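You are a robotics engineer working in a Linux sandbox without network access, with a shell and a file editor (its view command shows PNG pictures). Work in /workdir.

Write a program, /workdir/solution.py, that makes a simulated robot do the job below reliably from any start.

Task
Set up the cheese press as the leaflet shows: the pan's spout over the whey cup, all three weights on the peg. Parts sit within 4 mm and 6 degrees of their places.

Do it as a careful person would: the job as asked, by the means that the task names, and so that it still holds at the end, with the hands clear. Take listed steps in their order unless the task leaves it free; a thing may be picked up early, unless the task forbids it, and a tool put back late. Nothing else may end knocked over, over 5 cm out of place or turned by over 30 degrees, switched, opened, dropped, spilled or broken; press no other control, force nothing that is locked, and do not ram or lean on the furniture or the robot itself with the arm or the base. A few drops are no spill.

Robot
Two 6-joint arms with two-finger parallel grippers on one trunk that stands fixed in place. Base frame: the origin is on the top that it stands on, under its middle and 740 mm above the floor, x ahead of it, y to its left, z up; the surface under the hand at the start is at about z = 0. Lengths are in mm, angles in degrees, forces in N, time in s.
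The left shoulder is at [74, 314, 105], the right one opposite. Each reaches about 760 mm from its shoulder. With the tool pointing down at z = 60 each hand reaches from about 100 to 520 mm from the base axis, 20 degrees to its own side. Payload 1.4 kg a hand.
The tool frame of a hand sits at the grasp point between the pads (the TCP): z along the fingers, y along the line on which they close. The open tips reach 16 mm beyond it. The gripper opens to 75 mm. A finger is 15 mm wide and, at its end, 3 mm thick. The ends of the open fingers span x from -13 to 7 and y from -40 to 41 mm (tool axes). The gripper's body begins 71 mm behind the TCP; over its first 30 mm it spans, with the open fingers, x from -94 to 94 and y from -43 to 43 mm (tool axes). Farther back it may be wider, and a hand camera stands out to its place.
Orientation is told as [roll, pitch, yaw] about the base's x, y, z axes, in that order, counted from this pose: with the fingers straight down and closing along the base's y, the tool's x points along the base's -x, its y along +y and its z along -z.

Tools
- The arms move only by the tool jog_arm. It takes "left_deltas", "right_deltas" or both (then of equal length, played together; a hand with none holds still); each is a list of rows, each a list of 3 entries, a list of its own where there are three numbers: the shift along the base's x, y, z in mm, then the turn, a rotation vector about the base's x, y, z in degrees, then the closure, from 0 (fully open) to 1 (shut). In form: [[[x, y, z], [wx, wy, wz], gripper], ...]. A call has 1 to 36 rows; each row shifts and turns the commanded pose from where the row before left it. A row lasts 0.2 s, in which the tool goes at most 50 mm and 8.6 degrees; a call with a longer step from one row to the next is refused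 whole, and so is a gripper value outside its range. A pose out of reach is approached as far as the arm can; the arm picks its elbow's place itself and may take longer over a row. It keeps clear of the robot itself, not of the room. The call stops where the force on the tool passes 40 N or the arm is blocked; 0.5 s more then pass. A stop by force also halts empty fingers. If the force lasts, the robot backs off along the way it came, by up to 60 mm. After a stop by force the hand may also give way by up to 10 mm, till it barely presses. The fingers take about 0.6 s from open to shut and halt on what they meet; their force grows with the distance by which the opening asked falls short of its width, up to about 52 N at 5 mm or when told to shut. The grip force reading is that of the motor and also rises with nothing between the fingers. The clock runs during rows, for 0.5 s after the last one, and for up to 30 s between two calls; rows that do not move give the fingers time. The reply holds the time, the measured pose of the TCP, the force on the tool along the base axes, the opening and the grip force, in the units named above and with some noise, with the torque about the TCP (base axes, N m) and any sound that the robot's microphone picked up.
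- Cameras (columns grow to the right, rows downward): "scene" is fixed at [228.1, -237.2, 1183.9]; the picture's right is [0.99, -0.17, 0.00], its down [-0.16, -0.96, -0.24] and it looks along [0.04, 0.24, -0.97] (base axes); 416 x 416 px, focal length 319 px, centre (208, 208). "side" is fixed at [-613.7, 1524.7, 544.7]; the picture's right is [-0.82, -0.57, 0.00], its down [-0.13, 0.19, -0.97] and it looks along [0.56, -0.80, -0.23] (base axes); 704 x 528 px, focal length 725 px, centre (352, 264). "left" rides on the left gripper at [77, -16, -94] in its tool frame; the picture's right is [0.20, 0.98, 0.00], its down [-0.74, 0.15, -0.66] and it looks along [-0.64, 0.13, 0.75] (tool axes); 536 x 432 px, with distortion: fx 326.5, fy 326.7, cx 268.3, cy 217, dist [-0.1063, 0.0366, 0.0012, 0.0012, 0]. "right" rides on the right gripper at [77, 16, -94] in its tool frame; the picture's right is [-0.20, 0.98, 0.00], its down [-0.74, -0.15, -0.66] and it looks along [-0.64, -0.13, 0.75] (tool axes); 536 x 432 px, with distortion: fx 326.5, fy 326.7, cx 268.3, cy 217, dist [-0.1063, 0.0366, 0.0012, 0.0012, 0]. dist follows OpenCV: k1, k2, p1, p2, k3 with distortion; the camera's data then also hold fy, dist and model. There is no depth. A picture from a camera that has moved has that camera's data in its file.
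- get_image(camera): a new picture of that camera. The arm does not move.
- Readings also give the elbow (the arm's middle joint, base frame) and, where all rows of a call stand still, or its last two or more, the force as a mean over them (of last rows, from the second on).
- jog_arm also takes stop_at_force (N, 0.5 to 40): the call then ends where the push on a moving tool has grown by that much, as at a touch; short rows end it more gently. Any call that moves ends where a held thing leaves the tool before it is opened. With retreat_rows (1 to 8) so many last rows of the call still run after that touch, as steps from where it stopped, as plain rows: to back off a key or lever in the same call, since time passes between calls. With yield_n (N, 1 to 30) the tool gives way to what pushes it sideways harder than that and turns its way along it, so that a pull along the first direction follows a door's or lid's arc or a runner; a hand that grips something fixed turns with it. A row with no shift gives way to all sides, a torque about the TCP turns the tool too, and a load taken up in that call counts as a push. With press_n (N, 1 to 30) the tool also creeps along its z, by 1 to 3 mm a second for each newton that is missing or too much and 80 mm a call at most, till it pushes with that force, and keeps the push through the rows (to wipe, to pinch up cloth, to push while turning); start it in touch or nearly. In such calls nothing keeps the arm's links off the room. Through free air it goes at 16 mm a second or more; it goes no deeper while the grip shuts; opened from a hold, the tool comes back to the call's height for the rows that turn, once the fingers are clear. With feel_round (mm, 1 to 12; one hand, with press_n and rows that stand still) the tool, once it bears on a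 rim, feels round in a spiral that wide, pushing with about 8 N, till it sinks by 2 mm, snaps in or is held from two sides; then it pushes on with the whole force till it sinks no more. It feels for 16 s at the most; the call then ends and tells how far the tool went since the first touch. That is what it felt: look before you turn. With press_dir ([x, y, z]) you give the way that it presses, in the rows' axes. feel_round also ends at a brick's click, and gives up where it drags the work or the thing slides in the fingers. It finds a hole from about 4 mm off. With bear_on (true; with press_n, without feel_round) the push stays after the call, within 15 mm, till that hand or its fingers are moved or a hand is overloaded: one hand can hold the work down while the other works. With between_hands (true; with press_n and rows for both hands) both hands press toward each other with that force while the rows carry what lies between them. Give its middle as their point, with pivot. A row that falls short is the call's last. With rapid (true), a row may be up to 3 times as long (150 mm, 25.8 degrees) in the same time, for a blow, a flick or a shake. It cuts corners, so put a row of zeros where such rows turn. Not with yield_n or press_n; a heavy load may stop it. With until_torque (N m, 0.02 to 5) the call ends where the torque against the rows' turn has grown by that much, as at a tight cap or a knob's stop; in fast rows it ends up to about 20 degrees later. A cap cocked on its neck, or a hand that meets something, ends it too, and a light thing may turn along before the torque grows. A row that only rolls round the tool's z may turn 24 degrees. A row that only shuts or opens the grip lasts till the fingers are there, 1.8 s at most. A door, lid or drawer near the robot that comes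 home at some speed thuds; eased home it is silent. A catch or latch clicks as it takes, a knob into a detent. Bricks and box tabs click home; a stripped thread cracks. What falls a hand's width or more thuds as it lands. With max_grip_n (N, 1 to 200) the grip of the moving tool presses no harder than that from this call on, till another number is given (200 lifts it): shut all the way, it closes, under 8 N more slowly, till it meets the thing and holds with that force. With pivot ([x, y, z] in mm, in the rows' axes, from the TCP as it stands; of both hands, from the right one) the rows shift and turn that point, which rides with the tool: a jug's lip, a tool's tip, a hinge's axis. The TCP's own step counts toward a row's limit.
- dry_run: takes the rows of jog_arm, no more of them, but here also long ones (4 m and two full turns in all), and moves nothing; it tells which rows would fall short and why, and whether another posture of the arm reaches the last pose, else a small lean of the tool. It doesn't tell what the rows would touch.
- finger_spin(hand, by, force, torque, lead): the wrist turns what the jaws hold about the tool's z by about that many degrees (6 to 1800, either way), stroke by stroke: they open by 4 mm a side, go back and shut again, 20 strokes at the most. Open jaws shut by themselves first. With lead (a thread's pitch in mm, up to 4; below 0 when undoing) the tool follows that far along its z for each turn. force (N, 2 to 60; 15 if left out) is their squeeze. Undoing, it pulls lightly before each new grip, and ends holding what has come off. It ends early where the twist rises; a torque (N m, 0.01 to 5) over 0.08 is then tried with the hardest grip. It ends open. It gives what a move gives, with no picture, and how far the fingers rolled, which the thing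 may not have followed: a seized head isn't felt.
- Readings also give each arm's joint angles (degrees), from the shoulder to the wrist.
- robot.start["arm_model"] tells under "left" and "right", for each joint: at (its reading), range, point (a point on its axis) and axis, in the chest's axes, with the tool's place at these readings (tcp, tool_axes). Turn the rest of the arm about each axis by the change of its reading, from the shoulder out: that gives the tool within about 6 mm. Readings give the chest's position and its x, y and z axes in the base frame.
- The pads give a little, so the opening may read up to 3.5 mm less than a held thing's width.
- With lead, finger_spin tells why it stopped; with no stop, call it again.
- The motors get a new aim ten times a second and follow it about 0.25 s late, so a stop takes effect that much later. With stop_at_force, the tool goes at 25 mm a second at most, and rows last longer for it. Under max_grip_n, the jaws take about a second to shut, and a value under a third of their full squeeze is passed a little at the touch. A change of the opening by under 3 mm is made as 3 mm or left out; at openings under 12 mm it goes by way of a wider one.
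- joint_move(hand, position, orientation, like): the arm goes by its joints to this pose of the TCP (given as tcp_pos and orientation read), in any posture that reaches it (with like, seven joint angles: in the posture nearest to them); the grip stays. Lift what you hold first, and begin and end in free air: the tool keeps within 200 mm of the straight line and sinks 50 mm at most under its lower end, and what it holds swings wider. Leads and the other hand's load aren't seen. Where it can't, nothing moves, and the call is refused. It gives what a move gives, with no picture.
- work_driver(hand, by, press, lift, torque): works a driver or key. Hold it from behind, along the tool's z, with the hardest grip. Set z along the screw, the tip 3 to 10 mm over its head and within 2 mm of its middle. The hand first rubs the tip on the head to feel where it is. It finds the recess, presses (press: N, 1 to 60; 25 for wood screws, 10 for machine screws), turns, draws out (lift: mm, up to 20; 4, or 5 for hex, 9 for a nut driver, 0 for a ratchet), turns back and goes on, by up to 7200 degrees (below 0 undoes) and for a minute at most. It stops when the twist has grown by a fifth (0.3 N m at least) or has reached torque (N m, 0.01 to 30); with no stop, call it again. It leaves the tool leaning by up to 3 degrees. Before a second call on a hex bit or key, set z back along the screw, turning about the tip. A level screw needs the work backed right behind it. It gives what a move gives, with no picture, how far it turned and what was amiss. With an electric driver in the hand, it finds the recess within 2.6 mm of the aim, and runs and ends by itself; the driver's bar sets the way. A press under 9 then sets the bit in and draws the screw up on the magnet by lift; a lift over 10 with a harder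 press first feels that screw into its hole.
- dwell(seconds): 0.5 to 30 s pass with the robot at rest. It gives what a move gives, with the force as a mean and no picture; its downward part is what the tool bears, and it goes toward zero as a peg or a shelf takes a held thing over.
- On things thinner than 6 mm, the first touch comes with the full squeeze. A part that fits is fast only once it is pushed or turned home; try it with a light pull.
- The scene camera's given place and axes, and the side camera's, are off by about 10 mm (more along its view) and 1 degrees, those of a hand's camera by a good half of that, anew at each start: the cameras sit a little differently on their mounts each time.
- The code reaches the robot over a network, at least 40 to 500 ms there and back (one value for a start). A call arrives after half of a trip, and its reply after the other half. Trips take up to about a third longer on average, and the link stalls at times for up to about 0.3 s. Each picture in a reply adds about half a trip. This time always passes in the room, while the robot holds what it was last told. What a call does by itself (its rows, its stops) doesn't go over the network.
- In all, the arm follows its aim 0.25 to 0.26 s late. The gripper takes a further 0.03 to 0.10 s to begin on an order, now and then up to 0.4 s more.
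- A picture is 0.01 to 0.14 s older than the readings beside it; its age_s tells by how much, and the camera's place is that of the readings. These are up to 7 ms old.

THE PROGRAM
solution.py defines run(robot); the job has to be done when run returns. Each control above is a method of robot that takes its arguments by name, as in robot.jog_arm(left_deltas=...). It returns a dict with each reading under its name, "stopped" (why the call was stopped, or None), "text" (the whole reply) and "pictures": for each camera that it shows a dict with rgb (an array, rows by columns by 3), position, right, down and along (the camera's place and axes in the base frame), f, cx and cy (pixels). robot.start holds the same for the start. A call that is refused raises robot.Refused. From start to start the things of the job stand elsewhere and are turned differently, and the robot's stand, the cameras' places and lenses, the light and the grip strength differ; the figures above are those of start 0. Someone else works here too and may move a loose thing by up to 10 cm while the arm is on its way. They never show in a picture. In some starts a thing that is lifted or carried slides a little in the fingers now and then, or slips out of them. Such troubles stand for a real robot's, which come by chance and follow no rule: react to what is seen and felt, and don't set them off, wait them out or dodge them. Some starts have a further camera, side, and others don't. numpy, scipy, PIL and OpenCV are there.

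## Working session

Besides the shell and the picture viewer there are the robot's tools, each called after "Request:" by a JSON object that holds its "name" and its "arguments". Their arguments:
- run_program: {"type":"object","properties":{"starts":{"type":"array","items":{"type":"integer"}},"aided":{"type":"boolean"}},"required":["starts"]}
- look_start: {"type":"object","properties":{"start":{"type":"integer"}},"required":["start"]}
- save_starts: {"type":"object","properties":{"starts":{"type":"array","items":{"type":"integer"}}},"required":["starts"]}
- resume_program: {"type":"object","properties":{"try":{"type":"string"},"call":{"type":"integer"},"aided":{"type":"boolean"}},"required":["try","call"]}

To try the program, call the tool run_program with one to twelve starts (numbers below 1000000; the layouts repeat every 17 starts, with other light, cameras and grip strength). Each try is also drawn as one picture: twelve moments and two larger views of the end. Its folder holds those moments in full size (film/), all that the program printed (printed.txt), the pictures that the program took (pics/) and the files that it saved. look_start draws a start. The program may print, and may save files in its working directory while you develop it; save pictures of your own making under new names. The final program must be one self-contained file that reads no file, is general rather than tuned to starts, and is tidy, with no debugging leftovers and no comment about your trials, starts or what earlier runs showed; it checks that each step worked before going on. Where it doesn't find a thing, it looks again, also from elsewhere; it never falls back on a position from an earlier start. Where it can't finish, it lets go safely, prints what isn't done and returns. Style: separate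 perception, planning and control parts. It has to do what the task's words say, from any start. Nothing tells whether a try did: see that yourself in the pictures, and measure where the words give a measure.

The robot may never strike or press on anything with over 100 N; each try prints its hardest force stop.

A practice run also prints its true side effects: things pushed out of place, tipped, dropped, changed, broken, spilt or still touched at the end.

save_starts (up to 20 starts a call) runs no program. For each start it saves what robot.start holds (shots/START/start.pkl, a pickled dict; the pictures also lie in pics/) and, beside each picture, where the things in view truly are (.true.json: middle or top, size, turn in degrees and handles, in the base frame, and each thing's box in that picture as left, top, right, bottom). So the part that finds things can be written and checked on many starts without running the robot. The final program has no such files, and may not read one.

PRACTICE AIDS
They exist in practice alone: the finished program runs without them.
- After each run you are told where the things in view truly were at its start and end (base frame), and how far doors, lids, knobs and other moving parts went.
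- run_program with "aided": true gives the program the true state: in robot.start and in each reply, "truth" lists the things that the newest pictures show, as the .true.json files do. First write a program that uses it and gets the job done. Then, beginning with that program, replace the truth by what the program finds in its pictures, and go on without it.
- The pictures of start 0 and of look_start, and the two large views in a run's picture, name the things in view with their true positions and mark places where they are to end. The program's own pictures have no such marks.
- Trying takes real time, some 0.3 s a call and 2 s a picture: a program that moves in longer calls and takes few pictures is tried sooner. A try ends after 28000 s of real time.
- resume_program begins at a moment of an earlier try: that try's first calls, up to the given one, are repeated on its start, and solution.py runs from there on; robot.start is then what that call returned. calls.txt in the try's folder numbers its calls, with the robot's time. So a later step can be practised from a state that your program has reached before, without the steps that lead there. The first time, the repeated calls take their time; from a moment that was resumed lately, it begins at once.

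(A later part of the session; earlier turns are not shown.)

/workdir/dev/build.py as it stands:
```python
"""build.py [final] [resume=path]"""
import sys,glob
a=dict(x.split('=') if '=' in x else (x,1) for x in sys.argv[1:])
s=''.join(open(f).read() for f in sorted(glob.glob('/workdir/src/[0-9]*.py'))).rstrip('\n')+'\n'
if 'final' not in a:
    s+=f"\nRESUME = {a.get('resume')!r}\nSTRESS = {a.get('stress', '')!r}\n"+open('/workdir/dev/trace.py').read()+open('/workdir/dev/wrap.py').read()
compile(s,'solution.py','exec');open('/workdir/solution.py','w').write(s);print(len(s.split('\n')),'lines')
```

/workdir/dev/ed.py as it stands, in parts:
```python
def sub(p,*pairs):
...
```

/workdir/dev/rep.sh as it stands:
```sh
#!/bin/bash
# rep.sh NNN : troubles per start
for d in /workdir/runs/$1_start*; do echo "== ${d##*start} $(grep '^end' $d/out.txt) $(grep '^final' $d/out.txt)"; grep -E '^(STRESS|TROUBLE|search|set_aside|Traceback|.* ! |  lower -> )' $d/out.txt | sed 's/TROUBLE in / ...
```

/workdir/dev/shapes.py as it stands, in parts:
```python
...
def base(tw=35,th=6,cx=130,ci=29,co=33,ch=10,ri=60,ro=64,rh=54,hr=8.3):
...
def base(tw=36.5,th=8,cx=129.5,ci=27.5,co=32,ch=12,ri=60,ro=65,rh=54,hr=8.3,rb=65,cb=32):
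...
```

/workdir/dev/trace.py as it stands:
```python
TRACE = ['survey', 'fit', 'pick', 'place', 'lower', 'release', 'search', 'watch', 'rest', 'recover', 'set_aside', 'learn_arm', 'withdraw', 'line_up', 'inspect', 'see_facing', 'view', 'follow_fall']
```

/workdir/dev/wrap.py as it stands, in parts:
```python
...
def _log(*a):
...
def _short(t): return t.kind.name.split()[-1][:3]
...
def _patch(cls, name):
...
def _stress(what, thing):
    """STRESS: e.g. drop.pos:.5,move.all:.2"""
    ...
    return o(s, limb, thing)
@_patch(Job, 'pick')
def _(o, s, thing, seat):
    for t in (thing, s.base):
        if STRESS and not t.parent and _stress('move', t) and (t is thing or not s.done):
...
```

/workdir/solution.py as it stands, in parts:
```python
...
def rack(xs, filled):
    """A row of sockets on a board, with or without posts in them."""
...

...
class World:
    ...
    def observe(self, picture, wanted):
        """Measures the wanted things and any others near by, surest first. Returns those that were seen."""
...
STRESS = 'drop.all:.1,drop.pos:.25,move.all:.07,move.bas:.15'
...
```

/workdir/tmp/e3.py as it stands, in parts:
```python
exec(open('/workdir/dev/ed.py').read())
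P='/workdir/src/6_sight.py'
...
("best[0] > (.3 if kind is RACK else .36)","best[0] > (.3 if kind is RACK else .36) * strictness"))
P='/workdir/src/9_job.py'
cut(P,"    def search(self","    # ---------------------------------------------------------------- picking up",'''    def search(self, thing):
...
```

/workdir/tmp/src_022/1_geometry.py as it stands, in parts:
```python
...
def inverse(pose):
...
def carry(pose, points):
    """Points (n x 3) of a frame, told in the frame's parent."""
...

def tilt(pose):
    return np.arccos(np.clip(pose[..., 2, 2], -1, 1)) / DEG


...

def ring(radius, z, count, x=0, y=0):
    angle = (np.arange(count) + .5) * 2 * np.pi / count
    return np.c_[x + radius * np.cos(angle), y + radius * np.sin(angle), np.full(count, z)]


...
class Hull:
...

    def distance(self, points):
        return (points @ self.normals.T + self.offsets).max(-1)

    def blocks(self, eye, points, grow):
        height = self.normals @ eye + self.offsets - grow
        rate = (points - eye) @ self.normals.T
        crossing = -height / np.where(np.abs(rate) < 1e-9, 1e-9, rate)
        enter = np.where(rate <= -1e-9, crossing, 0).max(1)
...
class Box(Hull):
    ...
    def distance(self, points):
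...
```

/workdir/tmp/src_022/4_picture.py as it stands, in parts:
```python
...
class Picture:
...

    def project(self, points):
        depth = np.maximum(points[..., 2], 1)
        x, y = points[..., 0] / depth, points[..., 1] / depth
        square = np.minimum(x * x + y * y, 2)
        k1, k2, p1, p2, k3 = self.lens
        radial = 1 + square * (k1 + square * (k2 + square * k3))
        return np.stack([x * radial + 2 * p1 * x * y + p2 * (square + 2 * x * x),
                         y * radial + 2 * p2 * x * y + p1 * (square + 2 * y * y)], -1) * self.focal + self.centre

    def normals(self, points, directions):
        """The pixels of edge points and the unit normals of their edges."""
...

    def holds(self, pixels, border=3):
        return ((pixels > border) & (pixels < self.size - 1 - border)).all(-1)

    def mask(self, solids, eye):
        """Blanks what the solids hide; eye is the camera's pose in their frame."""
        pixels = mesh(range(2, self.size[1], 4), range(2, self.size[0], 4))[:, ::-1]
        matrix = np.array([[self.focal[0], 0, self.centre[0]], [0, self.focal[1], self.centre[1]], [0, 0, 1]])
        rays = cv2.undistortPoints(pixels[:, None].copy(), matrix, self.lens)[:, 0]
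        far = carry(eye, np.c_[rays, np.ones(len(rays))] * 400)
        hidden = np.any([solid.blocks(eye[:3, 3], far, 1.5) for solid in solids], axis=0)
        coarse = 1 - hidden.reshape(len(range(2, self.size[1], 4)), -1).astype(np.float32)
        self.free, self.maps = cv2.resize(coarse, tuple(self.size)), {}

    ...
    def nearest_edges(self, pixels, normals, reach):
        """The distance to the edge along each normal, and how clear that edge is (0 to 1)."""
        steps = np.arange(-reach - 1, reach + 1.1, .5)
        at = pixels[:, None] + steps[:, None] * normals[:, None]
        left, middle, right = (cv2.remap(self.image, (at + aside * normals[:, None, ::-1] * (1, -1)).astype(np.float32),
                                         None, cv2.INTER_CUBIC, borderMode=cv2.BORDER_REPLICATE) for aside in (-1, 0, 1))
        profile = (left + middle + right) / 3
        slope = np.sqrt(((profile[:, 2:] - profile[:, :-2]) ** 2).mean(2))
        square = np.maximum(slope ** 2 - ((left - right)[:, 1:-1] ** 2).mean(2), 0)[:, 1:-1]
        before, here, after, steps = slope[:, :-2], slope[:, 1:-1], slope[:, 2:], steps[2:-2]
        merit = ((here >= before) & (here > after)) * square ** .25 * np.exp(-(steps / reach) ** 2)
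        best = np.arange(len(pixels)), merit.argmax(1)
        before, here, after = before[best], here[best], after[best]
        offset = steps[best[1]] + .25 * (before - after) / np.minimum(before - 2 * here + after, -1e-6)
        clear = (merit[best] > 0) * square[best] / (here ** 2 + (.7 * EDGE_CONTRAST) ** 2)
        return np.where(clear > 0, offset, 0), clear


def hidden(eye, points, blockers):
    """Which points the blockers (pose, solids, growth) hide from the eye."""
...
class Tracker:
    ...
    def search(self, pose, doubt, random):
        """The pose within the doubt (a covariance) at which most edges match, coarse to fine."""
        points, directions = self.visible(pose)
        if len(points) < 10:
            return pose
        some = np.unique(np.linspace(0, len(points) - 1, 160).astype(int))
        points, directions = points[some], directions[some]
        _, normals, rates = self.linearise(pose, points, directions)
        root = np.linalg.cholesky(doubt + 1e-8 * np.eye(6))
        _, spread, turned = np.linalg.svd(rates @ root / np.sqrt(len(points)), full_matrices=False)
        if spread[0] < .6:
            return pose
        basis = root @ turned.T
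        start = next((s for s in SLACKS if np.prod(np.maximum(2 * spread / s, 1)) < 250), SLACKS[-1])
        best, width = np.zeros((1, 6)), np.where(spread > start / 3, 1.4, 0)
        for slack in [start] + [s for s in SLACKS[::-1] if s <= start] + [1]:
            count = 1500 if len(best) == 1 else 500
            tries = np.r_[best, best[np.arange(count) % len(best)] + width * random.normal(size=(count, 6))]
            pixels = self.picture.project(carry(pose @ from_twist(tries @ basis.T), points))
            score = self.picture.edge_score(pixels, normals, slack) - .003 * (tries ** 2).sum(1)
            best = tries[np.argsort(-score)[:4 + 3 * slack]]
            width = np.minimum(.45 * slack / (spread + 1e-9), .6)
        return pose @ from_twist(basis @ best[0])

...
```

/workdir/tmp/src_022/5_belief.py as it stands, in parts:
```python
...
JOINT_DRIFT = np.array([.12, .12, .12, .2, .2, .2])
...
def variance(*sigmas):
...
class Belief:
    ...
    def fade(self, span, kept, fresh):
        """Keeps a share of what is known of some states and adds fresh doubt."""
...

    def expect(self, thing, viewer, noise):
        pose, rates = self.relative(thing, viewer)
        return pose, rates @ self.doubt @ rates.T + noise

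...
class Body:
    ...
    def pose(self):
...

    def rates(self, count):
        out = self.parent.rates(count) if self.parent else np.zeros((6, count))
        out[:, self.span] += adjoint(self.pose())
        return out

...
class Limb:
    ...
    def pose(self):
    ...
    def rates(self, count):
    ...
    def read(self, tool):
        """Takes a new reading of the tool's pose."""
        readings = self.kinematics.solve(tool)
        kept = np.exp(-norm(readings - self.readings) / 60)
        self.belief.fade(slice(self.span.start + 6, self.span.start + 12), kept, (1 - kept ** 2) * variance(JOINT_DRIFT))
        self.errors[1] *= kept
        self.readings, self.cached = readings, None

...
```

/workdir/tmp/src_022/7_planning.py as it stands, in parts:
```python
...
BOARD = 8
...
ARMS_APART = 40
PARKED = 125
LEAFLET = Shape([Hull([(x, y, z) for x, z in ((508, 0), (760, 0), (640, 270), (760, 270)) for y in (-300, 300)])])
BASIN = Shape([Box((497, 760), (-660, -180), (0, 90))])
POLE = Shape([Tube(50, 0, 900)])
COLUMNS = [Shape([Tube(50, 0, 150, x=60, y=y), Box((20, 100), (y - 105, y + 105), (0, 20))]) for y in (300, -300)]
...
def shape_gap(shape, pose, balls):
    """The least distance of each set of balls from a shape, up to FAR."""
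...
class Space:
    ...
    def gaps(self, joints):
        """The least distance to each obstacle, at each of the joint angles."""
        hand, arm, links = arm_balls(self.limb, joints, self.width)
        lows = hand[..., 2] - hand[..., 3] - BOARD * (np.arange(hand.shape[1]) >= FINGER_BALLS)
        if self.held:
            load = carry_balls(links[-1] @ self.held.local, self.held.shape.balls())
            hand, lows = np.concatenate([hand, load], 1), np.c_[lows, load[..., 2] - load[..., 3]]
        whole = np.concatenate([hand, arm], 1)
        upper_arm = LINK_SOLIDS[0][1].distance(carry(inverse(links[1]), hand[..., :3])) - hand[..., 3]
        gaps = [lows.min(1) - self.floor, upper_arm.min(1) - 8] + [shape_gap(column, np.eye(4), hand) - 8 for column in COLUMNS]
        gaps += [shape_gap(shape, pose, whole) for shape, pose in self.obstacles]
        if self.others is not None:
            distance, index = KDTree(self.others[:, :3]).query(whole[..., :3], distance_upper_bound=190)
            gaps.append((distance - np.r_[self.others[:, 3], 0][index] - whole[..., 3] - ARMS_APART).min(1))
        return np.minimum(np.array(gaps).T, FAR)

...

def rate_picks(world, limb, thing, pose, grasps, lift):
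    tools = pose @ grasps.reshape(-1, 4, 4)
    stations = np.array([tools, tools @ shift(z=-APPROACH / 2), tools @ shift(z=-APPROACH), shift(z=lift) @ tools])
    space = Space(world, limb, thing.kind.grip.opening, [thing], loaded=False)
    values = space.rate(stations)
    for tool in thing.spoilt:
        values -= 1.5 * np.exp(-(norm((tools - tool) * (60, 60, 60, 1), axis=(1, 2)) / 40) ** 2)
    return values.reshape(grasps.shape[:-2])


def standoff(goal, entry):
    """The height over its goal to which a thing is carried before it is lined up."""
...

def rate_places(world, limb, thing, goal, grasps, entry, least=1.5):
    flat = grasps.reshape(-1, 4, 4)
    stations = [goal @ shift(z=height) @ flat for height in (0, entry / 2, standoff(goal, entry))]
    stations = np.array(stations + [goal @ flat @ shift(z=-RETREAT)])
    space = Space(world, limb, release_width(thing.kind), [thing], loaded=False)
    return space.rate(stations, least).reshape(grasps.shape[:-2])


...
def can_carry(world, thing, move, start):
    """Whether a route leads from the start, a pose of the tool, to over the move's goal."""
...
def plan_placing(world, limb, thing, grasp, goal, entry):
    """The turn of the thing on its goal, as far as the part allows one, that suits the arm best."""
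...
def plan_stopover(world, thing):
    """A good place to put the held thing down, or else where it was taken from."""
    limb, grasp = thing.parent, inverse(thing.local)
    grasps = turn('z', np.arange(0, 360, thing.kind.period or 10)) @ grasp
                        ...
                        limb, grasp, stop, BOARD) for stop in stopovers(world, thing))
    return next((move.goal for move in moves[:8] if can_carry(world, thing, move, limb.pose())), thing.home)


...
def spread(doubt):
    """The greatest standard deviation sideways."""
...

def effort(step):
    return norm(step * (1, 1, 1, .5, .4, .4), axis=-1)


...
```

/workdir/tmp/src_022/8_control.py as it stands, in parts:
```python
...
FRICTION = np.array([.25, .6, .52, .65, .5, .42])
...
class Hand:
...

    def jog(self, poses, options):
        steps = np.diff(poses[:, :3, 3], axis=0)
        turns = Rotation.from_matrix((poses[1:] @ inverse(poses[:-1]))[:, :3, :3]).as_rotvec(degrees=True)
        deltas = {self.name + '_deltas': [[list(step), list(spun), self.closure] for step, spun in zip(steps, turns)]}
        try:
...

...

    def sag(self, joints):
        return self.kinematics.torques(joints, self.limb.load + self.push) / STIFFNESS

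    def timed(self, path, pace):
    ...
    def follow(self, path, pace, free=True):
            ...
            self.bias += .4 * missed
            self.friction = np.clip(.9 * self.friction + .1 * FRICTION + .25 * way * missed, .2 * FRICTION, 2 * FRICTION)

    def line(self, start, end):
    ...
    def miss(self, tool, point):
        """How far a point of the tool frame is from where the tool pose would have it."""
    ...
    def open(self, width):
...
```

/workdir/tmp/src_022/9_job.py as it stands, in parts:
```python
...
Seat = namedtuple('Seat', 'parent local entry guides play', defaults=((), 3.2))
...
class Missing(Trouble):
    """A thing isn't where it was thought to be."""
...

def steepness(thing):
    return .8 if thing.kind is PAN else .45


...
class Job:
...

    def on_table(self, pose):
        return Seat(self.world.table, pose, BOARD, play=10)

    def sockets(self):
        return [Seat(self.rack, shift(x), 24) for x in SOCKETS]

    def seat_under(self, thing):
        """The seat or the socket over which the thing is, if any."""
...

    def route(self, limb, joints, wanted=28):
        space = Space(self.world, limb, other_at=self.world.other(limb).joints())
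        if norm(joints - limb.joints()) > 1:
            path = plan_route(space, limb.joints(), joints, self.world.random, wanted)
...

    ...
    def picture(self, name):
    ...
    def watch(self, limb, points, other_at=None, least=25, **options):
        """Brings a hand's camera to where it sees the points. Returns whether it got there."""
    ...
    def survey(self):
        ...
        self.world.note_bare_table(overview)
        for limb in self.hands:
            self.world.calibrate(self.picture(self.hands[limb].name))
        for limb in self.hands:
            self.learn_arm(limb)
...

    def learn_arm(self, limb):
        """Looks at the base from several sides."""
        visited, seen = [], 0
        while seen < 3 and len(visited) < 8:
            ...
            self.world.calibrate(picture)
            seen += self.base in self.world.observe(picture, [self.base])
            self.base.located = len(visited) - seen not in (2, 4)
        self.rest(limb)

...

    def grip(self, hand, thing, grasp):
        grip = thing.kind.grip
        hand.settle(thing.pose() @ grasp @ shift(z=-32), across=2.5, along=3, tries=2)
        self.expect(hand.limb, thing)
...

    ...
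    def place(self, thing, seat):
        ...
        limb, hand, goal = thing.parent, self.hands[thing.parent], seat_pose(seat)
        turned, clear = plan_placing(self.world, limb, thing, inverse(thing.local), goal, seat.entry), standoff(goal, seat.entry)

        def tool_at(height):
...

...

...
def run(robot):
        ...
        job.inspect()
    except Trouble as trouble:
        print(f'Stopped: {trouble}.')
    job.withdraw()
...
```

View /workdir/tmp/a.png

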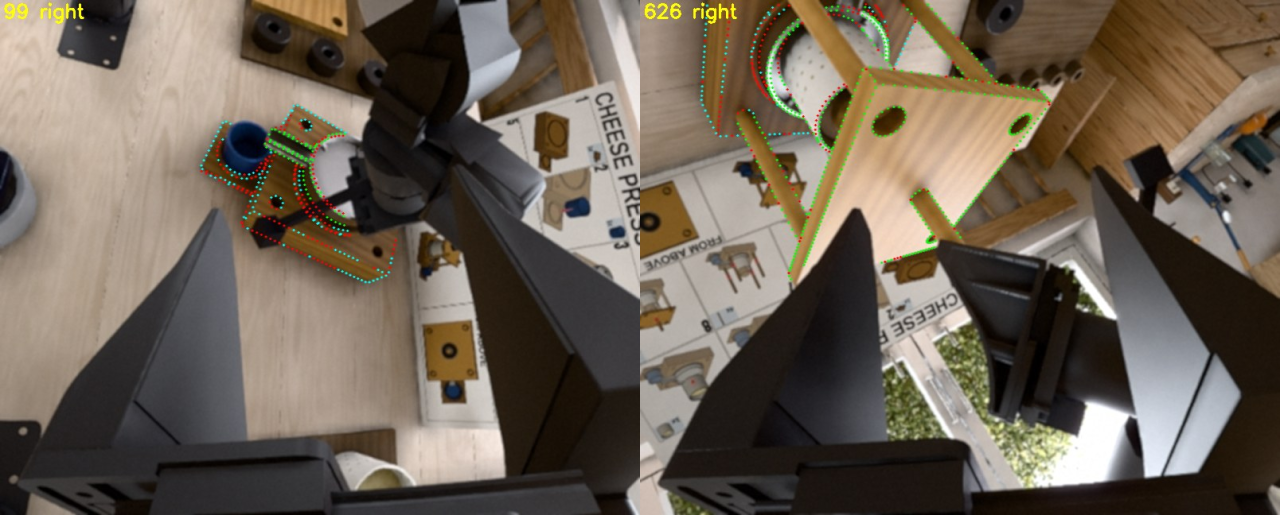

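```bash
cd /workdir; cat > tmp/e1.py <<'E'
exec(open('dev/ed.py').read())
sub('src/4_picture.py',
("""        left, middle, right = (cv2.remap(self.image, (at + aside * normals[:, None, ::-1] * (1, -1)).astype(np.float32),
                                         None, cv2.INTER_CUBIC, borderMode=cv2.BORDER_REPLICATE) for aside in (-1, 0, 1))
""","""        along = normals[:, None, ::-1] * (1, -1)
        left, middle, right = (cv2.remap(self.image, (at + aside * along).astype(np.float32), None, cv2.INTER_CUBIC,
                                         borderMode=cv2.BORDER_REPLICATE) for aside in (-1, 0, 1))
"""),
("""    def project(self, points):
""","""    def project(self, points):
        \"\"\"The pixels of points that are told from the camera.\"\"\"
"""),
("""    def holds(self, pixels, border=3):
""","""    def holds(self, pixels, border=3):
        \"\"\"Which pixels lie inside the picture.\"\"\"
"""),
("""        _, spread, turned = np.linalg.svd(rates @ root / np.sqrt(len(points)), full_matrices=False)
        if spread[0] < .6:
""","""        _, scatter, turned = np.linalg.svd(rates @ root / np.sqrt(len(points)), full_matrices=False)
        if scatter[0] < .6:
"""),
("np.maximum(2 * spread / s, 1)","np.maximum(2 * scatter / s, 1)"),
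("np.where(spread > start / 3, 1.4, 0)","np.where(scatter > start / 3, 1.4, 0)"),
("(spread + 1e-9), .6)","(scatter + 1e-9), .6)"),
("""        hidden = np.any([solid.blocks(eye[:3, 3], far, 1.5) for solid in solids], axis=0)
        coarse = 1 - hidden.reshape""","""        covered = np.any([solid.blocks(eye[:3, 3], far, 1.5) for solid in solids], axis=0)
        coarse = 1 - covered.reshape"""),
)
sub('src/5_belief.py',
("""        self.belief.fade(slice(self.span.start + 6, self.span.start + 12), kept, (1 - kept ** 2) * variance(JOINT_DRIFT))
""","""        wandering = slice(self.span.start + 6, self.span.start + 12)
        self.belief.fade(wandering, kept, (1 - kept ** 2) * variance(JOINT_DRIFT))
"""),
("""    def expect(self, thing, viewer, noise):
""","""    def expect(self, thing, viewer, noise):
        \"\"\"The pose of a thing from a viewer, and its covariance.\"\"\"
"""),
("""    def rates(self, count):
        out = self.parent""","""    def rates(self, count):
        \"\"\"The twist of the body, told at the base's origin, for one unit of each state of the filter.\"\"\"
        out = self.parent"""),
)
sub('src/7_planning.py',
("""        gaps = [lows.min(1) - self.floor, upper_arm.min(1) - 8] + [shape_gap(column, np.eye(4), hand) - 8 for column in COLUMNS]
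""","""        gaps = [lows.min(1) - self.floor, upper_arm.min(1) - 8]
        gaps += [shape_gap(column, np.eye(4), hand) - 8 for column in COLUMNS]
"""),
("""PARKED = 125
LEAFLET""","""PARKED = 125

# Zones to keep out of: the far side of the table with the leaflet and the basin, and the robot's own stand.
LEAFLET"""),
("""def rate_picks(world, limb, thing, pose, grasps, lift):
""","""def rate_picks(world, limb, thing, pose, grasps, lift):
    \"\"\"How well each grasp takes the thing from a pose; grasps like one that has failed count less.\"\"\"
"""),
("""def rate_places(world, limb, thing, goal, grasps, entry, least=1.5):
""","""def rate_places(world, limb, thing, goal, grasps, entry, least=1.5):
    \"\"\"How well each grasp lowers the thing on to its goal and draws back from it.\"\"\"
"""),
("""def effort(step):
""","""def effort(step):
    \"\"\"The length of a joint move, in which the wrist counts less.\"\"\"
"""),
("""    return next((move.goal for move in moves[:8] if can_carry(world, thing, move, limb.pose())), thing.home)""",
 """    return next((move.goal for move in moves[:8] if can_carry(world, thing, move, limb.pose())), thing.home)"""),
)
sub('src/8_control.py',
("""            self.friction = np.clip(.9 * self.friction + .1 * FRICTION + .25 * way * missed, .2 * FRICTION, 2 * FRICTION)
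""","""            friction = .9 * self.friction + .1 * FRICTION + .25 * way * missed
            self.friction = np.clip(friction, .2 * FRICTION, 2 * FRICTION)
"""),
("""    def jog(self, poses, options):
""","""    def jog(self, poses, options):
        \"\"\"One call of the robot through commanded tool poses, after a dry run.\"\"\"
"""),
("""    def sag(self, joints):
""","""    def sag(self, joints):
        \"\"\"How far the joints give under the load.\"\"\"
"""),
)
sub('src/9_job.py',
("""        turned, clear = plan_placing(self.world, limb, thing, inverse(thing.local), goal, seat.entry), standoff(goal, seat.entry)
""","""        turned = plan_placing(self.world, limb, thing, inverse(thing.local), goal, seat.entry)
        clear = standoff(goal, seat.entry)
"""),
("""        for limb in self.hands:
            if self.watch(limb, carry(self.base.pose(), np.r_[ring(75, 60, 10), ring(50, 220, 6)]), least=40, distance=330):
""","""        points = carry(self.base.pose(), np.r_[ring(75, 60, 10), ring(50, 220, 6)])
        for limb in self.hands:
            if self.watch(limb, points, least=40, distance=330):
"""),
("""        \"\"\"Looks at the base from several sides.\"\"\"
""","""        \"\"\"Looks at the base from several sides, and searches for it anew after every second miss.\"\"\"
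"""),
("""            seen += self.base in self.world.observe(picture, [self.base])
            self.base.located = len(visited) - seen not in (2, 4)
""","""            if self.base in self.world.observe(picture, [self.base]):
                seen += 1
            elif len(visited) - seen in (2, 4):
                self.base.located = False
"""),
("""def steepness(thing):
""","""def steepness(thing):
    \"\"\"How steeply (a sine) a camera should look down on a thing.\"\"\"
"""),
("""    def route(self, limb, joints, wanted=28):
""","""    def route(self, limb, joints, wanted=28):
        \"\"\"Takes an arm to joint angles round all that is known to be in the way.\"\"\"
"""),
("""    def grip(self, hand, thing, grasp):
""","""    def grip(self, hand, thing, grasp):
        \"\"\"Comes in with a last look on the way, shuts the fingers, and checks how wide they stand.\"\"\"
"""),
("""    def on_table(self, pose):
        return Seat(self.world.table, pose, BOARD, play=10)

    def sockets(self):
""","""    def on_table(self, pose):
        \"\"\"A seat for a stopover.\"\"\"
        return Seat(self.world.table, pose, BOARD, play=10)

    def sockets(self):
        \"\"\"The seats in the rack.\"\"\"
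"""),
("""    except Trouble as trouble:
        print(f'Stopped""","""    except (Trouble, ValueError) as trouble:
        print(f'Stopped"""),
)
sub('src/1_geometry.py',
("""    def distance(self, points):
        return (points @ self.normals.T + self.offsets).max(-1)

    def blocks(self, eye, points, grow):
""","""    def distance(self, points):
        \"\"\"How far the points lie outside; below zero if they lie inside.\"\"\"
        return (points @ self.normals.T + self.offsets).max(-1)

    def blocks(self, eye, points, grow):
        \"\"\"Which points the solid, grown by some mm, hides from the eye.\"\"\"
"""),
("""def tilt(pose):
""","""def tilt(pose):
    \"\"\"The angle between a frame's z axis and its parent's.\"\"\"
"""),
("""def ring(radius, z, count, x=0, y=0):
""","""def ring(radius, z, count, x=0, y=0):
    \"\"\"Points on a level circle.\"\"\"
"""),
)
sub('dev/wrap.py',
("""@_patch(Job, 'pick')
def _(o, s, thing, seat):
""","""@_patch(Job, 'line_up')
def _(o, s, hand, thing, *a):
    if STRESS and s.done and _stress('ghost', thing): _log('STRESS ghost base', _short(thing)); raise Missing(s.base)
    return o(s, hand, thing, *a)
@_patch(Job, 'pick')
def _(o, s, thing, seat):
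"""))
E
python3 tmp/e1.py; python3 dev/build.py final; cat > dev/lint.py <<'E'
import ast,re,collections
s=open('/workdir/solution.py').read();t=ast.parse(s)
use=collections.Counter()
for n in ast.walk(t):
    if isinstance(n,ast.Name) and isinstance(n.ctx,ast.Load): use[n.id]+=1
    if isinstance(n,ast.Attribute) and isinstance(n.ctx,ast.Load): use[n.attr]+=1
for n in ast.walk(t):
    if isinstance(n,(ast.FunctionDef,ast.ClassDef)) and not use[n.name] and not n.name.startswith('__'): print('unused def',n.name)
    if isinstance(n,ast.Attribute) and isinstance(n.ctx,ast.Store) and not use[n.attr]: print('unused attr',n.attr)
    if isinstance(n,ast.alias) and not use[n.asname or n.name]: print('unused import',n.name)
    if isinstance(n,ast.FunctionDef):
        loads={m.id for m in ast.walk(n) if isinstance(m,ast.Name) and isinstance(m.ctx,ast.Load)}
        for v in {m.id for m in ast.walk(n) if isinstance(m,ast.Name) and isinstance(m.ctx,ast.Store)}|{a.arg for a in n.args.args}:
            if v not in loads and v not in('_','self'): print('unused local',n.name,v)
for n in t.body:
    if isinstance(n,ast.Assign):
        for m in ast.walk(n.targets[0]):
            if isinstance(m,ast.Name) and not use[m.id]: print('unused const',m.id)
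for i,l in enumerate(s.split('\n'),1):
    if len(l)>120 or l!=l.rstrip(): print('line',i,len(l))
print([ (i,l.strip()[:70]) for i,l in enumerate(s.split('\n'),1) if re.search(r'\b(print|open\(|truth|pickle)',l) and 'hand.open' not in l])
E
python3 dev/lint.py
```

```text
2236 lines
unused def run
[(1681, 'def open(self, width):'), (1860, 'self.hands[limb].open(OPENING)'), (2230, "print(f'Stopped: {trouble}.')"), (2233, "print('Not in place:', ', '.join(thing.kind.name for thing, _ in job.t"), (2235, "print('The cheese press is set up.')")]
```

```bash
cd /workdir; python3 dev/build.py stress=ghost.all:.1
```

```text
2436 lines
```

Request:
{"name": "run_program", "arguments": {"starts": [236,237,238,239,240,241], "aided": true}}

```text
start 236: the program ran to its end; ended at 666 s after 528 calls; force stops 0; side effects: none; picture: runs/023_start236/film.png
truly, at the start (base frame, mm): cheese press base middle [326.0, 71.0, 27.0], turned -103.0 degrees; guide post middle [505.0, 550.0, 101.0], turned -90.0 degrees; guide post middle [505.0, 495.0, 101.0], turned -90.0 degrees; guide post middle [505.0, 440.0, 101.0], turned -90.0 degrees; guide post middle [505.0, 385.0, 101.0], turned -90.0 degrees; whey cup middle [293.0, -474.0, 28.0], turned 20.0 degrees; drip pan middle [257.0, -218.0, 18.0], turned 116.0 degrees; filled cheese mould middle [420.0, -280.0, 48.0], turned -90.0 degrees; round follower middle [432.0, -494.0, 27.0], turned 61.0 degrees; pusher block middle [293.0, -392.0, 31.0], turned -70.0 degrees; pressing plate middle [330.0, 470.0, 61.0], turned -90.0 degrees; iron weight middle [260.0, 307.0, 21.0], turned 122.0 degrees; iron weight middle [385.0, 297.0, 21.0], turned -98.0 degrees; iron weight middle [470.0, 313.0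, 21.0], turned -90.0 degrees; right press board middle [345.0, -365.0, 4.0], turned -90.0 degrees; left press board middle [390.0, 425.0, 17.0], turned -90.0 degrees
truly, at the end (base frame, mm): cheese press base middle [326.0, 71.0, 27.0], turned -103.0 degrees; guide post middle [505.0, 550.0, 101.0], turned -90.0 degrees; guide post middle [505.0, 495.0, 101.0], turned -90.0 degrees; guide post middle [505.0, 440.0, 101.0], turned -90.0 degrees; guide post middle [505.0, 385.0, 101.0], turned -90.0 degrees; whey cup middle [316.0, -16.0, 35.0], turned 175.0 degrees; drip pan middle [332.0, 81.0, 60.0], turned -96.0 degrees; filled cheese mould middle [311.0, 137.0, 111.0], turned 26.0 degrees; round follower middle [240.0, -84.0, 19.0], turned 162.0 degrees; pusher block middle [293.0, -392.0, 31.0], turned -70.0 degrees; pressing plate middle [330.0, 470.0, 61.0], turned -90.0 degrees; iron weight middle [260.0, 307.0, 21.0], turned 122.0 degrees; iron weight middle [385.0, 297.0, 21.0], turned -98.0 degrees; iron weight middle [470.0, 313.0, 21.0], turned -90.0 degrees; right press board middle [345.0, -365.0, 4.0], turned -90.0 degrees; left press board middle [390.0, 425.0, 17.0], turned -90.0 degrees
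Stopped: the follower is not in its place: the base was not in sight.
Not in place: follower, pusher block, guide post, guide post, guide post, guide post, pressing plate, weight, weight, weight

start 237: the program ran to its end; ended at 969 s after 775 calls; force stops 0; side effects: none; picture: runs/023_start237/film.png
truly, at the start (base frame, mm): cheese press base middle [246.0, 102.0, 27.0], turned -122.0 degrees; guide post middle [505.0, 550.0, 101.0], turned -90.0 degrees; guide post middle [505.0, 495.0, 101.0], turned -90.0 degrees; guide post middle [505.0, 440.0, 101.0], turned -90.0 degrees; guide post middle [505.0, 385.0, 101.0], turned -90.0 degrees; whey cup middle [268.0, -490.0, 28.0], turned 81.0 degrees; drip pan middle [257.0, -214.0, 18.0], turned -61.0 degrees; filled cheese mould middle [411.0, -234.0, 48.0], turned -178.0 degrees; round follower middle [448.0, -485.0, 27.0], turned -173.0 degrees; pusher block middle [183.0, -462.0, 28.0], turned 26.0 degrees; pressing plate middle [286.0, 470.0, 61.0], turned -156.0 degrees; iron weight middle [290.0, 313.0, 21.0], turned -90.0 degrees; iron weight middle [380.0, 313.0, 21.0], turned -90.0 degrees; iron weight middle [469.0, 289.0, 21.0], turned -140.0 degrees; right press board middle [345.0, -365.0, 4.0], turned -90.0 degrees; left press board middle [390.0, 425.0, 17.0], turned -90.0 degrees
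truly, at the end (base frame, mm): cheese press base middle [246.0, 102.0, 27.0], turned -122.0 degrees; guide post middle [253.0, 227.0, 113.0], turned -133.0 degrees; guide post middle [175.0, 106.0, 113.0], turned -168.0 degrees; guide post middle [357.0, 161.0, 113.0], turned -133.0 degrees; guide post middle [280.0, 39.0, 113.0], turned -148.0 degrees; whey cup middle [197.0, 26.0, 26.0], turned -174.0 degrees; drip pan middle [251.0, 111.0, 60.0], turned -123.0 degrees; filled cheese mould middle [267.0, 134.0, 96.0], turned -123.0 degrees; round follower middle [265.0, 133.0, 129.0], turned -92.0 degrees; pusher block middle [264.0, 134.0, 145.0], turned -138.0 degrees; pressing plate middle [267.0, 133.0, 220.0], turned 58.0 degrees; iron weight middle [266.0, 133.0, 247.0], turned -70.0 degrees; iron weight middle [267.0, 133.0, 221.0], turned -100.0 degrees; iron weight middle [266.0, 132.0, 195.0], turned 171.0 degrees; right press board middle [345.0, -365.0, 4.0], turned -90.0 degrees; left press board middle [390.0, 425.0, 17.0], turned -90.0 degrees
Not in place: weight

start 238: the program ran to its end; ended at 1351 s after 1195 calls; force stops 0; side effects: none; picture: runs/023_start238/film.png
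truly, at the start (base frame, mm): cheese press base middle [297.0, 138.0, 27.0], turned -8.0 degrees; guide post middle [504.0, 553.0, 101.0], turned -90.0 degrees; guide post middle [504.0, 498.0, 101.0], turned -90.0 degrees; guide post middle [504.0, 443.0, 101.0], turned -90.0 degrees; guide post middle [504.0, 388.0, 101.0], turned -90.0 degrees; whey cup middle [231.0, -482.0, 28.0], turned -23.0 degrees; drip pan middle [267.0, -210.0, 18.0], turned -114.0 degrees; filled cheese mould middle [429.0, -242.0, 48.0], turned -159.0 degrees; round follower middle [430.0, -395.0, 27.0], turned -90.0 degrees; pusher block middle [322.0, -391.0, 31.0], turned 161.0 degrees; pressing plate middle [329.0, 472.0, 61.0], turned -90.0 degrees; iron weight middle [226.0, 312.0, 18.0], turned 40.0 degrees; iron weight middle [313.0, 291.0, 21.0], turned -180.0 degrees; iron weight middle [469.0, 316.0, 21.0], turned -90.0 degrees; right press board middle [345.0, -365.0, 4.0], turned -90.0 degrees; left press board middle [389.0, 427.0, 17.0], turned -90.0 degrees
truly, at the end (base frame, mm): cheese press base middle [261.0, 179.0, 27.0], turned 12.0 degrees; guide post middle [505.0, 553.0, 101.0], turned -90.0 degrees; guide post middle [504.0, 387.0, 101.0], turned -108.0 degrees; guide post middle [280.0, 249.0, 113.0], turned -112.0 degrees; guide post middle [308.0, 126.0, 113.0], turned -112.0 degrees; whey cup middle [351.0, 198.0, 26.0], turned 162.0 degrees; drip pan middle [253.0, 177.0, 60.0], turned 12.0 degrees; filled cheese mould middle [226.0, 172.0, 96.0], turned -83.0 degrees; round follower middle [227.0, 172.0, 129.0], turned 15.0 degrees; pusher block middle [227.0, 171.0, 145.0], turned -74.0 degrees; pressing plate middle [330.0, 473.0, 61.0],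 turned -90.0 degrees; iron weight middle [226.0, 313.0, 18.0], turned 40.0 degrees; iron weight middle [311.0, 300.0, 21.0], turned 171.0 degrees; iron weight middle [470.0, 316.0, 21.0], turned -90.0 degrees; right press board middle [345.0, -365.0, 4.0], turned -90.0 degrees; left press board middle [390.0, 428.0, 17.0], turned -90.0 degrees
Stopped: the guide post is not in its place.
Not in place: guide post, guide post, pressing plate, weight, weight, weight

start 239: the program ran to its end; ended at 838 s after 757 calls; force stops 0; side effects: none; picture: runs/023_start239/film.png
truly, at the start (base frame, mm): cheese press base middle [395.0, 76.0, 27.0], turned -97.0 degrees; guide post middle [505.0, 550.0, 101.0], turned -90.0 degrees; guide post middle [505.0, 495.0, 101.0], turned -90.0 degrees; guide post middle [505.0, 440.0, 101.0], turned -90.0 degrees; guide post middle [505.0, 385.0, 101.0], turned -90.0 degrees; whey cup middle [210.0, -462.0, 28.0], turned -7.0 degrees; drip pan middle [248.0, -215.0, 18.0], turned -56.0 degrees; filled cheese mould middle [420.0, -280.0, 48.0], turned -90.0 degrees; round follower middle [430.0, -395.0, 27.0], turned -90.0 degrees; pusher block middle [440.0, -530.0, 28.0], turned -143.0 degrees; pressing plate middle [303.0, 447.0, 61.0], turned 3.0 degrees; iron weight middle [290.0, 313.0, 21.0], turned -90.0 degrees; iron weight middle [380.0, 313.0, 21.0], turned -90.0 degrees; iron weight middle [470.0, 313.0, 21.0], turned -90.0 degrees; right press board middle [345.0, -365.0, 4.0], turned -90.0 degrees; left press board middle [390.0, 425.0, 17.0], turned -90.0 degrees
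truly, at the end (base frame, mm): cheese press base middle [395.0, 76.0, 27.0], turned -97.0 degrees; guide post middle [346.0, 191.0, 113.0], turned -142.0 degrees; guide post middle [328.0, 48.0, 113.0], turned -152.0 degrees; guide post middle [470.0, 176.0, 113.0], turned -126.0 degrees; guide post middle [451.0, 33.0, 113.0], turned -132.0 degrees; whey cup middle [383.0, -14.0, 26.0], turned 136.0 degrees; drip pan middle [396.0, 85.0, 60.0], turned -98.0 degrees; filled cheese mould middle [398.0, 112.0, 96.0], turned -41.0 degrees; round follower middle [400.0, 112.0, 129.0], turned -33.0 degrees; pusher block middle [401.0, 112.0, 145.0], turned -54.0 degrees; pressing plate middle [399.0, 112.0, 220.0], turned -97.0 degrees; iron weight middle [399.0, 112.0, 247.0], turned -147.0 degrees; iron weight middle [399.0, 111.0, 221.0], turned -142.0 degrees; iron weight middle [398.0, 112.0, 195.0], turned -137.0 degrees; right press board middle [345.0, -365.0, 4.0], turned -90.0 degrees; left press board middle [390.0, 425.0, 17.0], turned -90.0 degrees
The cheese press is set up.

start 240: the program ran to its end; ended at 828 s after 745 calls; force stops 0; side effects: none; picture: runs/023_start240/film.png
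truly, at the start (base frame, mm): cheese press base middle [333.0, 94.0, 27.0], turned 176.0 degrees; guide post middle [503.0, 552.0, 101.0], turned -89.0 degrees; guide post middle [504.0, 497.0, 101.0], turned -89.0 degrees; guide post middle [505.0, 442.0, 101.0], turned -89.0 degrees; guide post middle [506.0, 387.0, 101.0], turned -89.0 degrees; whey cup middle [295.0, -484.0, 28.0], turned -174.0 degrees; drip pan middle [238.0, -339.0, 18.0], turned 61.0 degrees; filled cheese mould middle [402.0, -284.0, 48.0], turned -86.0 degrees; round follower middle [419.0, -398.0, 27.0], turned -86.0 degrees; pusher block middle [180.0, -511.0, 28.0], turned -109.0 degrees; pressing plate middle [357.0, 476.0, 61.0], turned -86.0 degrees; iron weight middle [250.0, 316.0, 21.0], turned -59.0 degrees; iron weight middle [388.0, 294.0, 21.0], turned -21.0 degrees; iron weight middle [472.0, 314.0, 21.0], turned -89.0 degrees; right press board middle [333.0, -374.0, 4.0], turned -86.0 degrees; left press board middle [390.0, 425.0, 17.0], turned -89.0 degrees
truly, at the end (base frame, mm): cheese press base middle [333.0, 94.0, 27.0], turned 176.0 degrees; guide post middle [301.0, 158.0, 113.0], turned -149.0 degrees; guide post middle [293.0, 35.0, 113.0], turned -159.0 degrees; guide post middle [445.0, 149.0, 113.0], turned -124.0 degrees; guide post middle [436.0, 25.0, 113.0], turned -144.0 degrees; whey cup middle [242.0, 100.0, 26.0], turned -127.0 degrees; drip pan middle [342.0, 95.0, 60.0], turned 176.0 degrees; filled cheese mould middle [368.0, 92.0, 96.0], turned -32.0 degrees; round follower middle [369.0, 92.0, 129.0], turned -24.0 degrees; pusher block middle [370.0, 92.0, 145.0], turned 23.0 degrees; pressing plate middle [370.0, 92.0, 220.0], turned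 176.0 degrees; iron weight middle [370.0, 93.0, 247.0], turned -46.0 degrees; iron weight middle [371.0, 91.0, 221.0], turned -63.0 degrees; iron weight middle [370.0, 94.0, 195.0], turned -122.0 degrees; right press board middle [333.0, -374.0, 4.0], turned -86.0 degrees; left press board middle [390.0, 425.0, 17.0], turned -89.0 degrees
The cheese press is set up.

start 241: the program ran to its end; ended at 1060 s after 804 calls; force stops 0; side effects: none; picture: runs/023_start241/film.png
truly, at the start (base frame, mm): cheese press base middle [330.0, 217.0, 27.0], turned -171.0 degrees; guide post middle [482.0, 638.0, 101.0], turned -90.0 degrees; guide post middle [481.0, 583.0, 101.0], turned -90.0 degrees; guide post middle [481.0, 528.0, 101.0], turned -90.0 degrees; guide post middle [481.0, 473.0, 101.0], turned -90.0 degrees; whey cup middle [182.0, -383.0, 25.0], turned -25.0 degrees; drip pan middle [207.0, -218.0, 18.0], turned -106.0 degrees; filled cheese mould middle [432.0, -182.0, 48.0], turned -174.0 degrees; round follower middle [430.0, -295.0, 27.0], turned -90.0 degrees; pusher block middle [408.0, -389.0, 31.0], turned -171.0 degrees; pressing plate middle [327.0, 574.0, 61.0], turned 5.0 degrees; iron weight middle [265.0, 402.0, 21.0], turned -90.0 degrees; iron weight middle [355.0, 402.0, 21.0], turned -90.0 degrees; iron weight middle [445.0, 401.0, 21.0], turned -90.0 degrees; right press board middle [345.0, -265.0, 4.0], turned -90.0 degrees; left press board middle [366.0, 514.0, 17.0], turned -90.0 degrees
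truly, at the end (base frame, mm): cheese press base middle [330.0, 217.0, 27.0], turned -171.0 degrees; guide post middle [285.0, 272.0, 113.0], turned -135.0 degrees; guide post middle [304.0, 150.0, 113.0], turned -160.0 degrees; guide post middle [427.0, 296.0, 113.0], turned -128.0 degrees; guide post middle [447.0, 173.0, 113.0], turned -120.0 degrees; whey cup middle [240.0, 202.0, 26.0], turned -162.0 degrees; drip pan middle [339.0, 218.0, 60.0], turned -170.0 degrees; filled cheese mould middle [364.0, 222.0, 96.0], turned -151.0 degrees; round follower middle [364.0, 223.0, 129.0], turned -50.0 degrees; pusher block middle [364.0, 222.0, 145.0], turned -84.0 degrees; pressing plate middle [365.0, 221.0, 220.0], turned 9.0 degrees; iron weight middle [366.0, 222.0, 247.0], turned -160.0 degrees; iron weight middle [366.0, 221.0, 221.0], turned -121.0 degrees; iron weight middle [365.0, 221.0, 195.0], turned -125.0 degrees; right press board middle [345.0, -265.0, 4.0], turned -90.0 degrees; left press board middle [366.0, 514.0, 17.0], turned -90.0 degrees
The cheese press is set up.
```

```bash
cd /workdir; W=150 N=22 dev/rep.sh 023
```

```text
== 236 end #527 t666 real1417 cpu114 final pos398.5z8 pos345.3z8 pos292.8z8 pos241.4z8 cup10.8z15t73 pan1.0z50y7 mou38.3z71t67 fol212.6z0 blo500.3z8 pla363.5z8y13 wei213.7z8 wei197.1z8 wei247.1z8
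      1 STRESS ghost base fol
      1 line_up: Missing('the base was not in sight') @[]
      1 search bas #211 t262
      1 place: Trouble('the follower lies badly in the hand') @['place', 'plan_placing']
      1 set_aside fol #220 t283
      1 lower: Missing('the base was not in sight') @['lower', 'check']
      1 search bas #315 t386
      1 lower: Missing('the base was not in sight') @['lower', 'check']
      1 search bas #358 t446
      1 set_aside fol #365 t462
      1 line_up: Stopped('the left arm is held up') @['line_up', 'settle']
      1 set_aside fol #381 t489
      1 lower: Missing('the base was not in sight') @['lower', 'check']
      1 search bas #467 t579
      1 line_up: Missing('the base was not in sight') @['line_up', 'check']
      1 fit: Trouble('the follower is not in its place: the base was not in sight') @['fit']
      1 set_aside fol #482 t615
== 237 end #774 t969 real2028 cpu163 final pos2.1z20 pos1.3z20 pos0.9z20 pos0.2z20 cup1.7z6 pan0.3z50y-1 mou2.0z56 fol0.3z110 blo1.7z122 pla1.7z168y0 wei0.7z234 wei1.7z208 wei1.2z182
      1 see_facing: Missing('the drip pan was not in sight') @['see_facing', 'expect']
      1 search pan #68 t121
== 238 end #1194 t1350 real3247 cpu320 final pos378.1z8 pos261.7z8 pos3.5z20t3 pos0.7z20 cup0.5z6 pan1.8z50y0 mou0.9z56 fol1.8z110 blo1.8z122 pla319.2z8y78 wei141.6z5t12 wei154.5z8 wei284.2z8
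      1 place: Stopped('the left arm stopped: stopped in row 5 (left hand): the held thing left the tool; the commanded pose is now the measured one') @['plac
      1 search pan #146 t196
      1 STRESS ghost base pos
      1 line_up: Missing('the base was not in sight') @[]
      1 search bas #595 t734
      1 line_up: Missing('the base was not in sight') @['line_up', 'check']
      1 search bas #614 t777
      1 set_aside pos #621 t793
      3   lower -> False
      1 place: Trouble('the guide post would not go in') @['place']
      2   lower -> False
      1 line_up: Missing('the base was not in sight') @['line_up', 'check']
      1 search bas #905 t1054
      1 set_aside pos #912 t1068
      3   lower -> False
      1 place: Trouble('the guide post would not go in') @['place']
      1 line_up: Missing('the base was not in sight') @['line_up', 'check']
      1 search bas #1090 t1244
      1 set_aside pos #1097 t1259
      1   lower -> False
      1 fit: Trouble('the guide post is not in its place') @['fit']
== 239 end #756 t838 real1874 cpu155 final pos0.7z20 pos1.2z20 pos0.3z20 pos1.2z20 cup1.2z6 pan1.0z50y-1 mou1.5z56 fol0.6z110 blo1.6z122 pla0.5z168y0 wei0.5z234 wei1.3z208 wei1.5z182
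      1   lower -> False
      1 STRESS ghost base pos
      1 line_up: Missing('the base was not in sight') @[]
      1 search bas #376 t425
== 240 end #744 t827 real1830 cpu149 final pos1.0z20 pos0.5z20 pos0.9z20 pos1.0z20 cup0.5z6 pan2.0z50y0 mou1.5z56 fol0.7z110 blo0.8z122 pla0.8z168y0 wei1.7z234 wei1.7z208 wei2.6z182
      1 pick: Missing('the whey cup was not in sight') @['pick', 'expect']
      1 search cup #32 t64
== 241 end #803 t1060 real2264 cpu169 final pos0.7z20 pos0.7z20 pos0.9z20 pos0.3z20 cup0.8z6 pan1.0z50y1 mou2.2z56 fol2.1z110 blo2.2z122 pla2.0z168y0 wei0.7z234 wei1.7z208 wei2.0z182
      1 pick: Missing('the follower was not in sight') @['pick', 'expect']
      1 search fol #212 t327
```

```bash
cd /workdir; grep -A22 'STRESS ghost' runs/023_start236/out.txt | grep -v ' mv ' | cut -c1-200; grep -E 'find (bas)' runs/023_start23[689]/out.txt | cut -c1-150; echo; grep -A14 'STRESS ghost' runs/023_start238/out.txt | grep -v ' mv ' | cut -c1-200; echo; tail -14 runs/023_start237/out.txt | grep -v ' mv ' | cut -c1-330
```

```text
STRESS ghost base fol
TROUBLE in line_up: Missing('the base was not in sight') @[]
recover  #209 t260
  #211 see r: fol70/300d0[-4,4,1|0/1] mou56/186d3[-5,4,-0|1/0] pla78/192d1[-6,3,1|0/0] wei71/70d0[-6,3,1|0/0]
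search bas #211 t262
rest left #211 t262
rest right #213 t268
  #218 find bas False [330.  110.3   0. ] [-4,4,0|0/0]
  #218 find bas True [318.1 457.7  -0. ] [-8,423,-0|0/0]
place fol #218 t280
TROUBLE in place: Trouble('the follower lies badly in the hand') @['place', 'plan_placing']
recover  #218 t280
  #220 see r: fol52/297d1[-0,-5,7|0/2]
set_aside fol #220 t283
place fol #220 t283
line_up fol #224 t293
  doubt 2.37 z2.00
watch left #224 t293
  #226 open l (75,) -> w75.0 f0.1
runs/023_start236/out.txt:  #5 find bas True [339.3 105.9  -0. ] [5,-1,-0|0/0]
runs/023_start236/out.txt:  #218 find bas False [330.  110.3   0. ] [-4,4,0|0/0]
runs/023_start236/out.txt:  #218 find bas True [318.1 457.7  -0. ] [-8,423,-0|0/0]
runs/023_start236/out.txt:  #322 find bas False [296.  473.3   0. ] [6,400,0|0/0]
runs/023_start236/out.txt:  #322 find bas True [317.5 458.   -0. ] [-9,424,-0|0/0]
runs/023_start236/out.txt:  #365 find bas True [317.3 458.1  -0. ] [-8,351,-0|0/0]
runs/023_start236/out.txt:  #474 find bas False [335.2 445.3   0. ] [23,408,0|0/0]
runs/023_start236/out.txt:  #474 find bas True [317.7 458.5  -0. ] [-9,424,-0|0/0]
runs/023_start238/out.txt:  #5 find bas True [291.5 121.9   0. ] [31,-21,-0|0/0]
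runs/023_start238/out.txt:  #604 find bas False [268.7 139.5  -0.1] [8,-4,-0|0/0]
runs/023_start238/out.txt:  #604 find bas True [342.7 448.6   0. ] [45,274,-0|0/0]
runs/023_start238/out.txt:  #621 find bas True [340.9 447.3  -0. ] [79,232,-0|0/0]
runs/023_start238/out.txt:  #912 find bas True [340.9 448.   -0. ] [79,233,-0|0/0]
runs/023_start238/out.txt:  #1097 find bas True [340.  448.7  -0. ] [78,233,-0|0/0]
runs/023_start239/out.txt:  #5 find bas True [398.4 128.9   0. ] [-0,17,0|0/0]
runs/023_start239/out.txt:  #383 find bas True [401.2 109.9   0. ] [1,-2,0|0/0]

STRESS ghost base pos
TROUBLE in line_up: Missing('the base was not in sight') @[]
recover  #593 t733
  #595 see l: mou63/65d2[7,-4,0|0/0] blo56/72d0[8,-5,2|1/0] pos69/62d11[6,-2,-4|4/3] pos65/68d0[6,-6,1|0/0]
search bas #595 t734
rest left #595 t734
rest right #599 t746
  #604 find bas False [268.7 139.5  -0.1] [8,-4,-0|0/0]
  #604 find bas True [342.7 448.6   0. ] [45,274,-0|0/0]
place pos #604 t756
line_up pos #606 t763
  doubt 7.87 z3.23

watch right #767 t960
  #769 open r (75,) -> w75.1 f0.0
  spout True -124.5>-124.5 [-123.0]
  #770 see r: bas56/269d1[2,-6,0|0/0] pla82/186d0[4,-7,1|0/0] pan74/169d0[2,-6,0|0/0] mou65/41d0[3,-8,0|1/0] weiW55>73/90d4[4,-6,-3|7/0] cup80/118d0[-1,-4,1|0/0] wei55/52d0[4,-6,0|1/0] wei75/70d0[4,-6,1|1/0] pos51/63d0[3,-4,1|1/0] pos75/59d1[-0,-7,0|0/0]
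rest right #770 t963
withdraw  #772 t968
rest left #772 t968
rest right #774 t969
final pos2.1z20 pos1.3z20 pos0.9z20 pos0.2z20 cup1.7z6 pan0.3z50y-1 mou2.0z56 fol0.3z110 blo1.7z122 pla1.7z168y0 wei0.7z234 wei1.7z208 wei1.2z182
end #774 t969 real2028 cpu163
```

```bash
cd /workdir; grep -B14 -A12 'held thing left' runs/023_start238/out.txt | cut -c1-160 | head -44
```

```text
  #130 t180 mv l v40 n2 d334 to[ 220 -165   86] off[ 0.4 -0.2  1.5] 0.2deg F[-2  5 -1] 
  spout True -115.3>-115.3 [-114.0]
  #131 see l: pan67/402d2[0,-4,-3|6/5] mou64/136d1[-0,-10,-2|0/0] fol66/92d1[-5,-11,-3|1/0]
  #133 t182 mv l v12 n4 d33 to[ 221 -180   56] off[0.8 0.9 0.7] 0.3deg F[0 1 0] 
  spout True -115.0>-115.0 [-114.0]
  #134 see l: pan69/429d1[0,-4,-3|5/5] mou73/125d1[-0,-10,-2|0/0] fol70/59d0[-4,-11,-3|1/0]
  #136 t185 mv l v12 n4 d33 to[ 222 -193   28] off[0.8 0.7 0.7] 0.2deg F[0 5 0] 
  #137 shut l (60,) -> w3.1 f52.4
  #139 t188 mv l v12 n4 d38 to[ 222 -194   67] off[-0.7  4.  -6.5] 1.3deg F[ 1  0 -4] 
  #141 t190 mv l v12 n1 d8 to[ 222 -194   67] off[ 0.2 -1.8  1.2] 0.5deg F[-1  2 -4] 
  spout False -116.5>-116.5 [-116.0]
  #142 see l: pan44/243d5[1,-6,-2|7/6] mou60/80d1[-0,-10,-2|0/0] fol57/56d0[-4,-11,-3|1/0]
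  move left goal [270.6 139.8  50. ] value 1.49 lean 20 grasp [ 28.4 -49.3  24. ] held [ 26.9 -51.   25.4]
place pan #142 t190
  #144 ! stopped in row 5 (left hand): the held thing left the tool; the commanded pose is now the measured one []
  #144 t193 mv l v26 n2 d290 to[289  85  94] off[ -44.9 -233.2    5.8] 90.5deg F[-1  1  0] 
TROUBLE in place: Stopped('the left arm stopped: stopped in row 5 (left hand): the held thing left the tool; the commanded pose is now the measured one') @['pla
recover  #144 t193
follow_fall pan #145 t194
  #146 open l (24,) -> w24.1 f0.0
search pan #146 t196
rest left #146 t196
  #148 t202 mv l v40 n1 d715 to[ 81 540 209] off[-2.6  0.6 -2.1] 1.2deg F[0 2 1] 
rest right #148 t202
  #150 t207 mv r v40 n1 d400 to[-106 -538  200] off[ 1.8  4.3 -1.2] 1.3deg F[ 1  2 -1] 
  #151 find pan True [ 268.1 -167.7    6.5] [-0,-5,1|0/4]
pick pan #151 t207
see_facing pan #151 t207
watch right #151 t207
```

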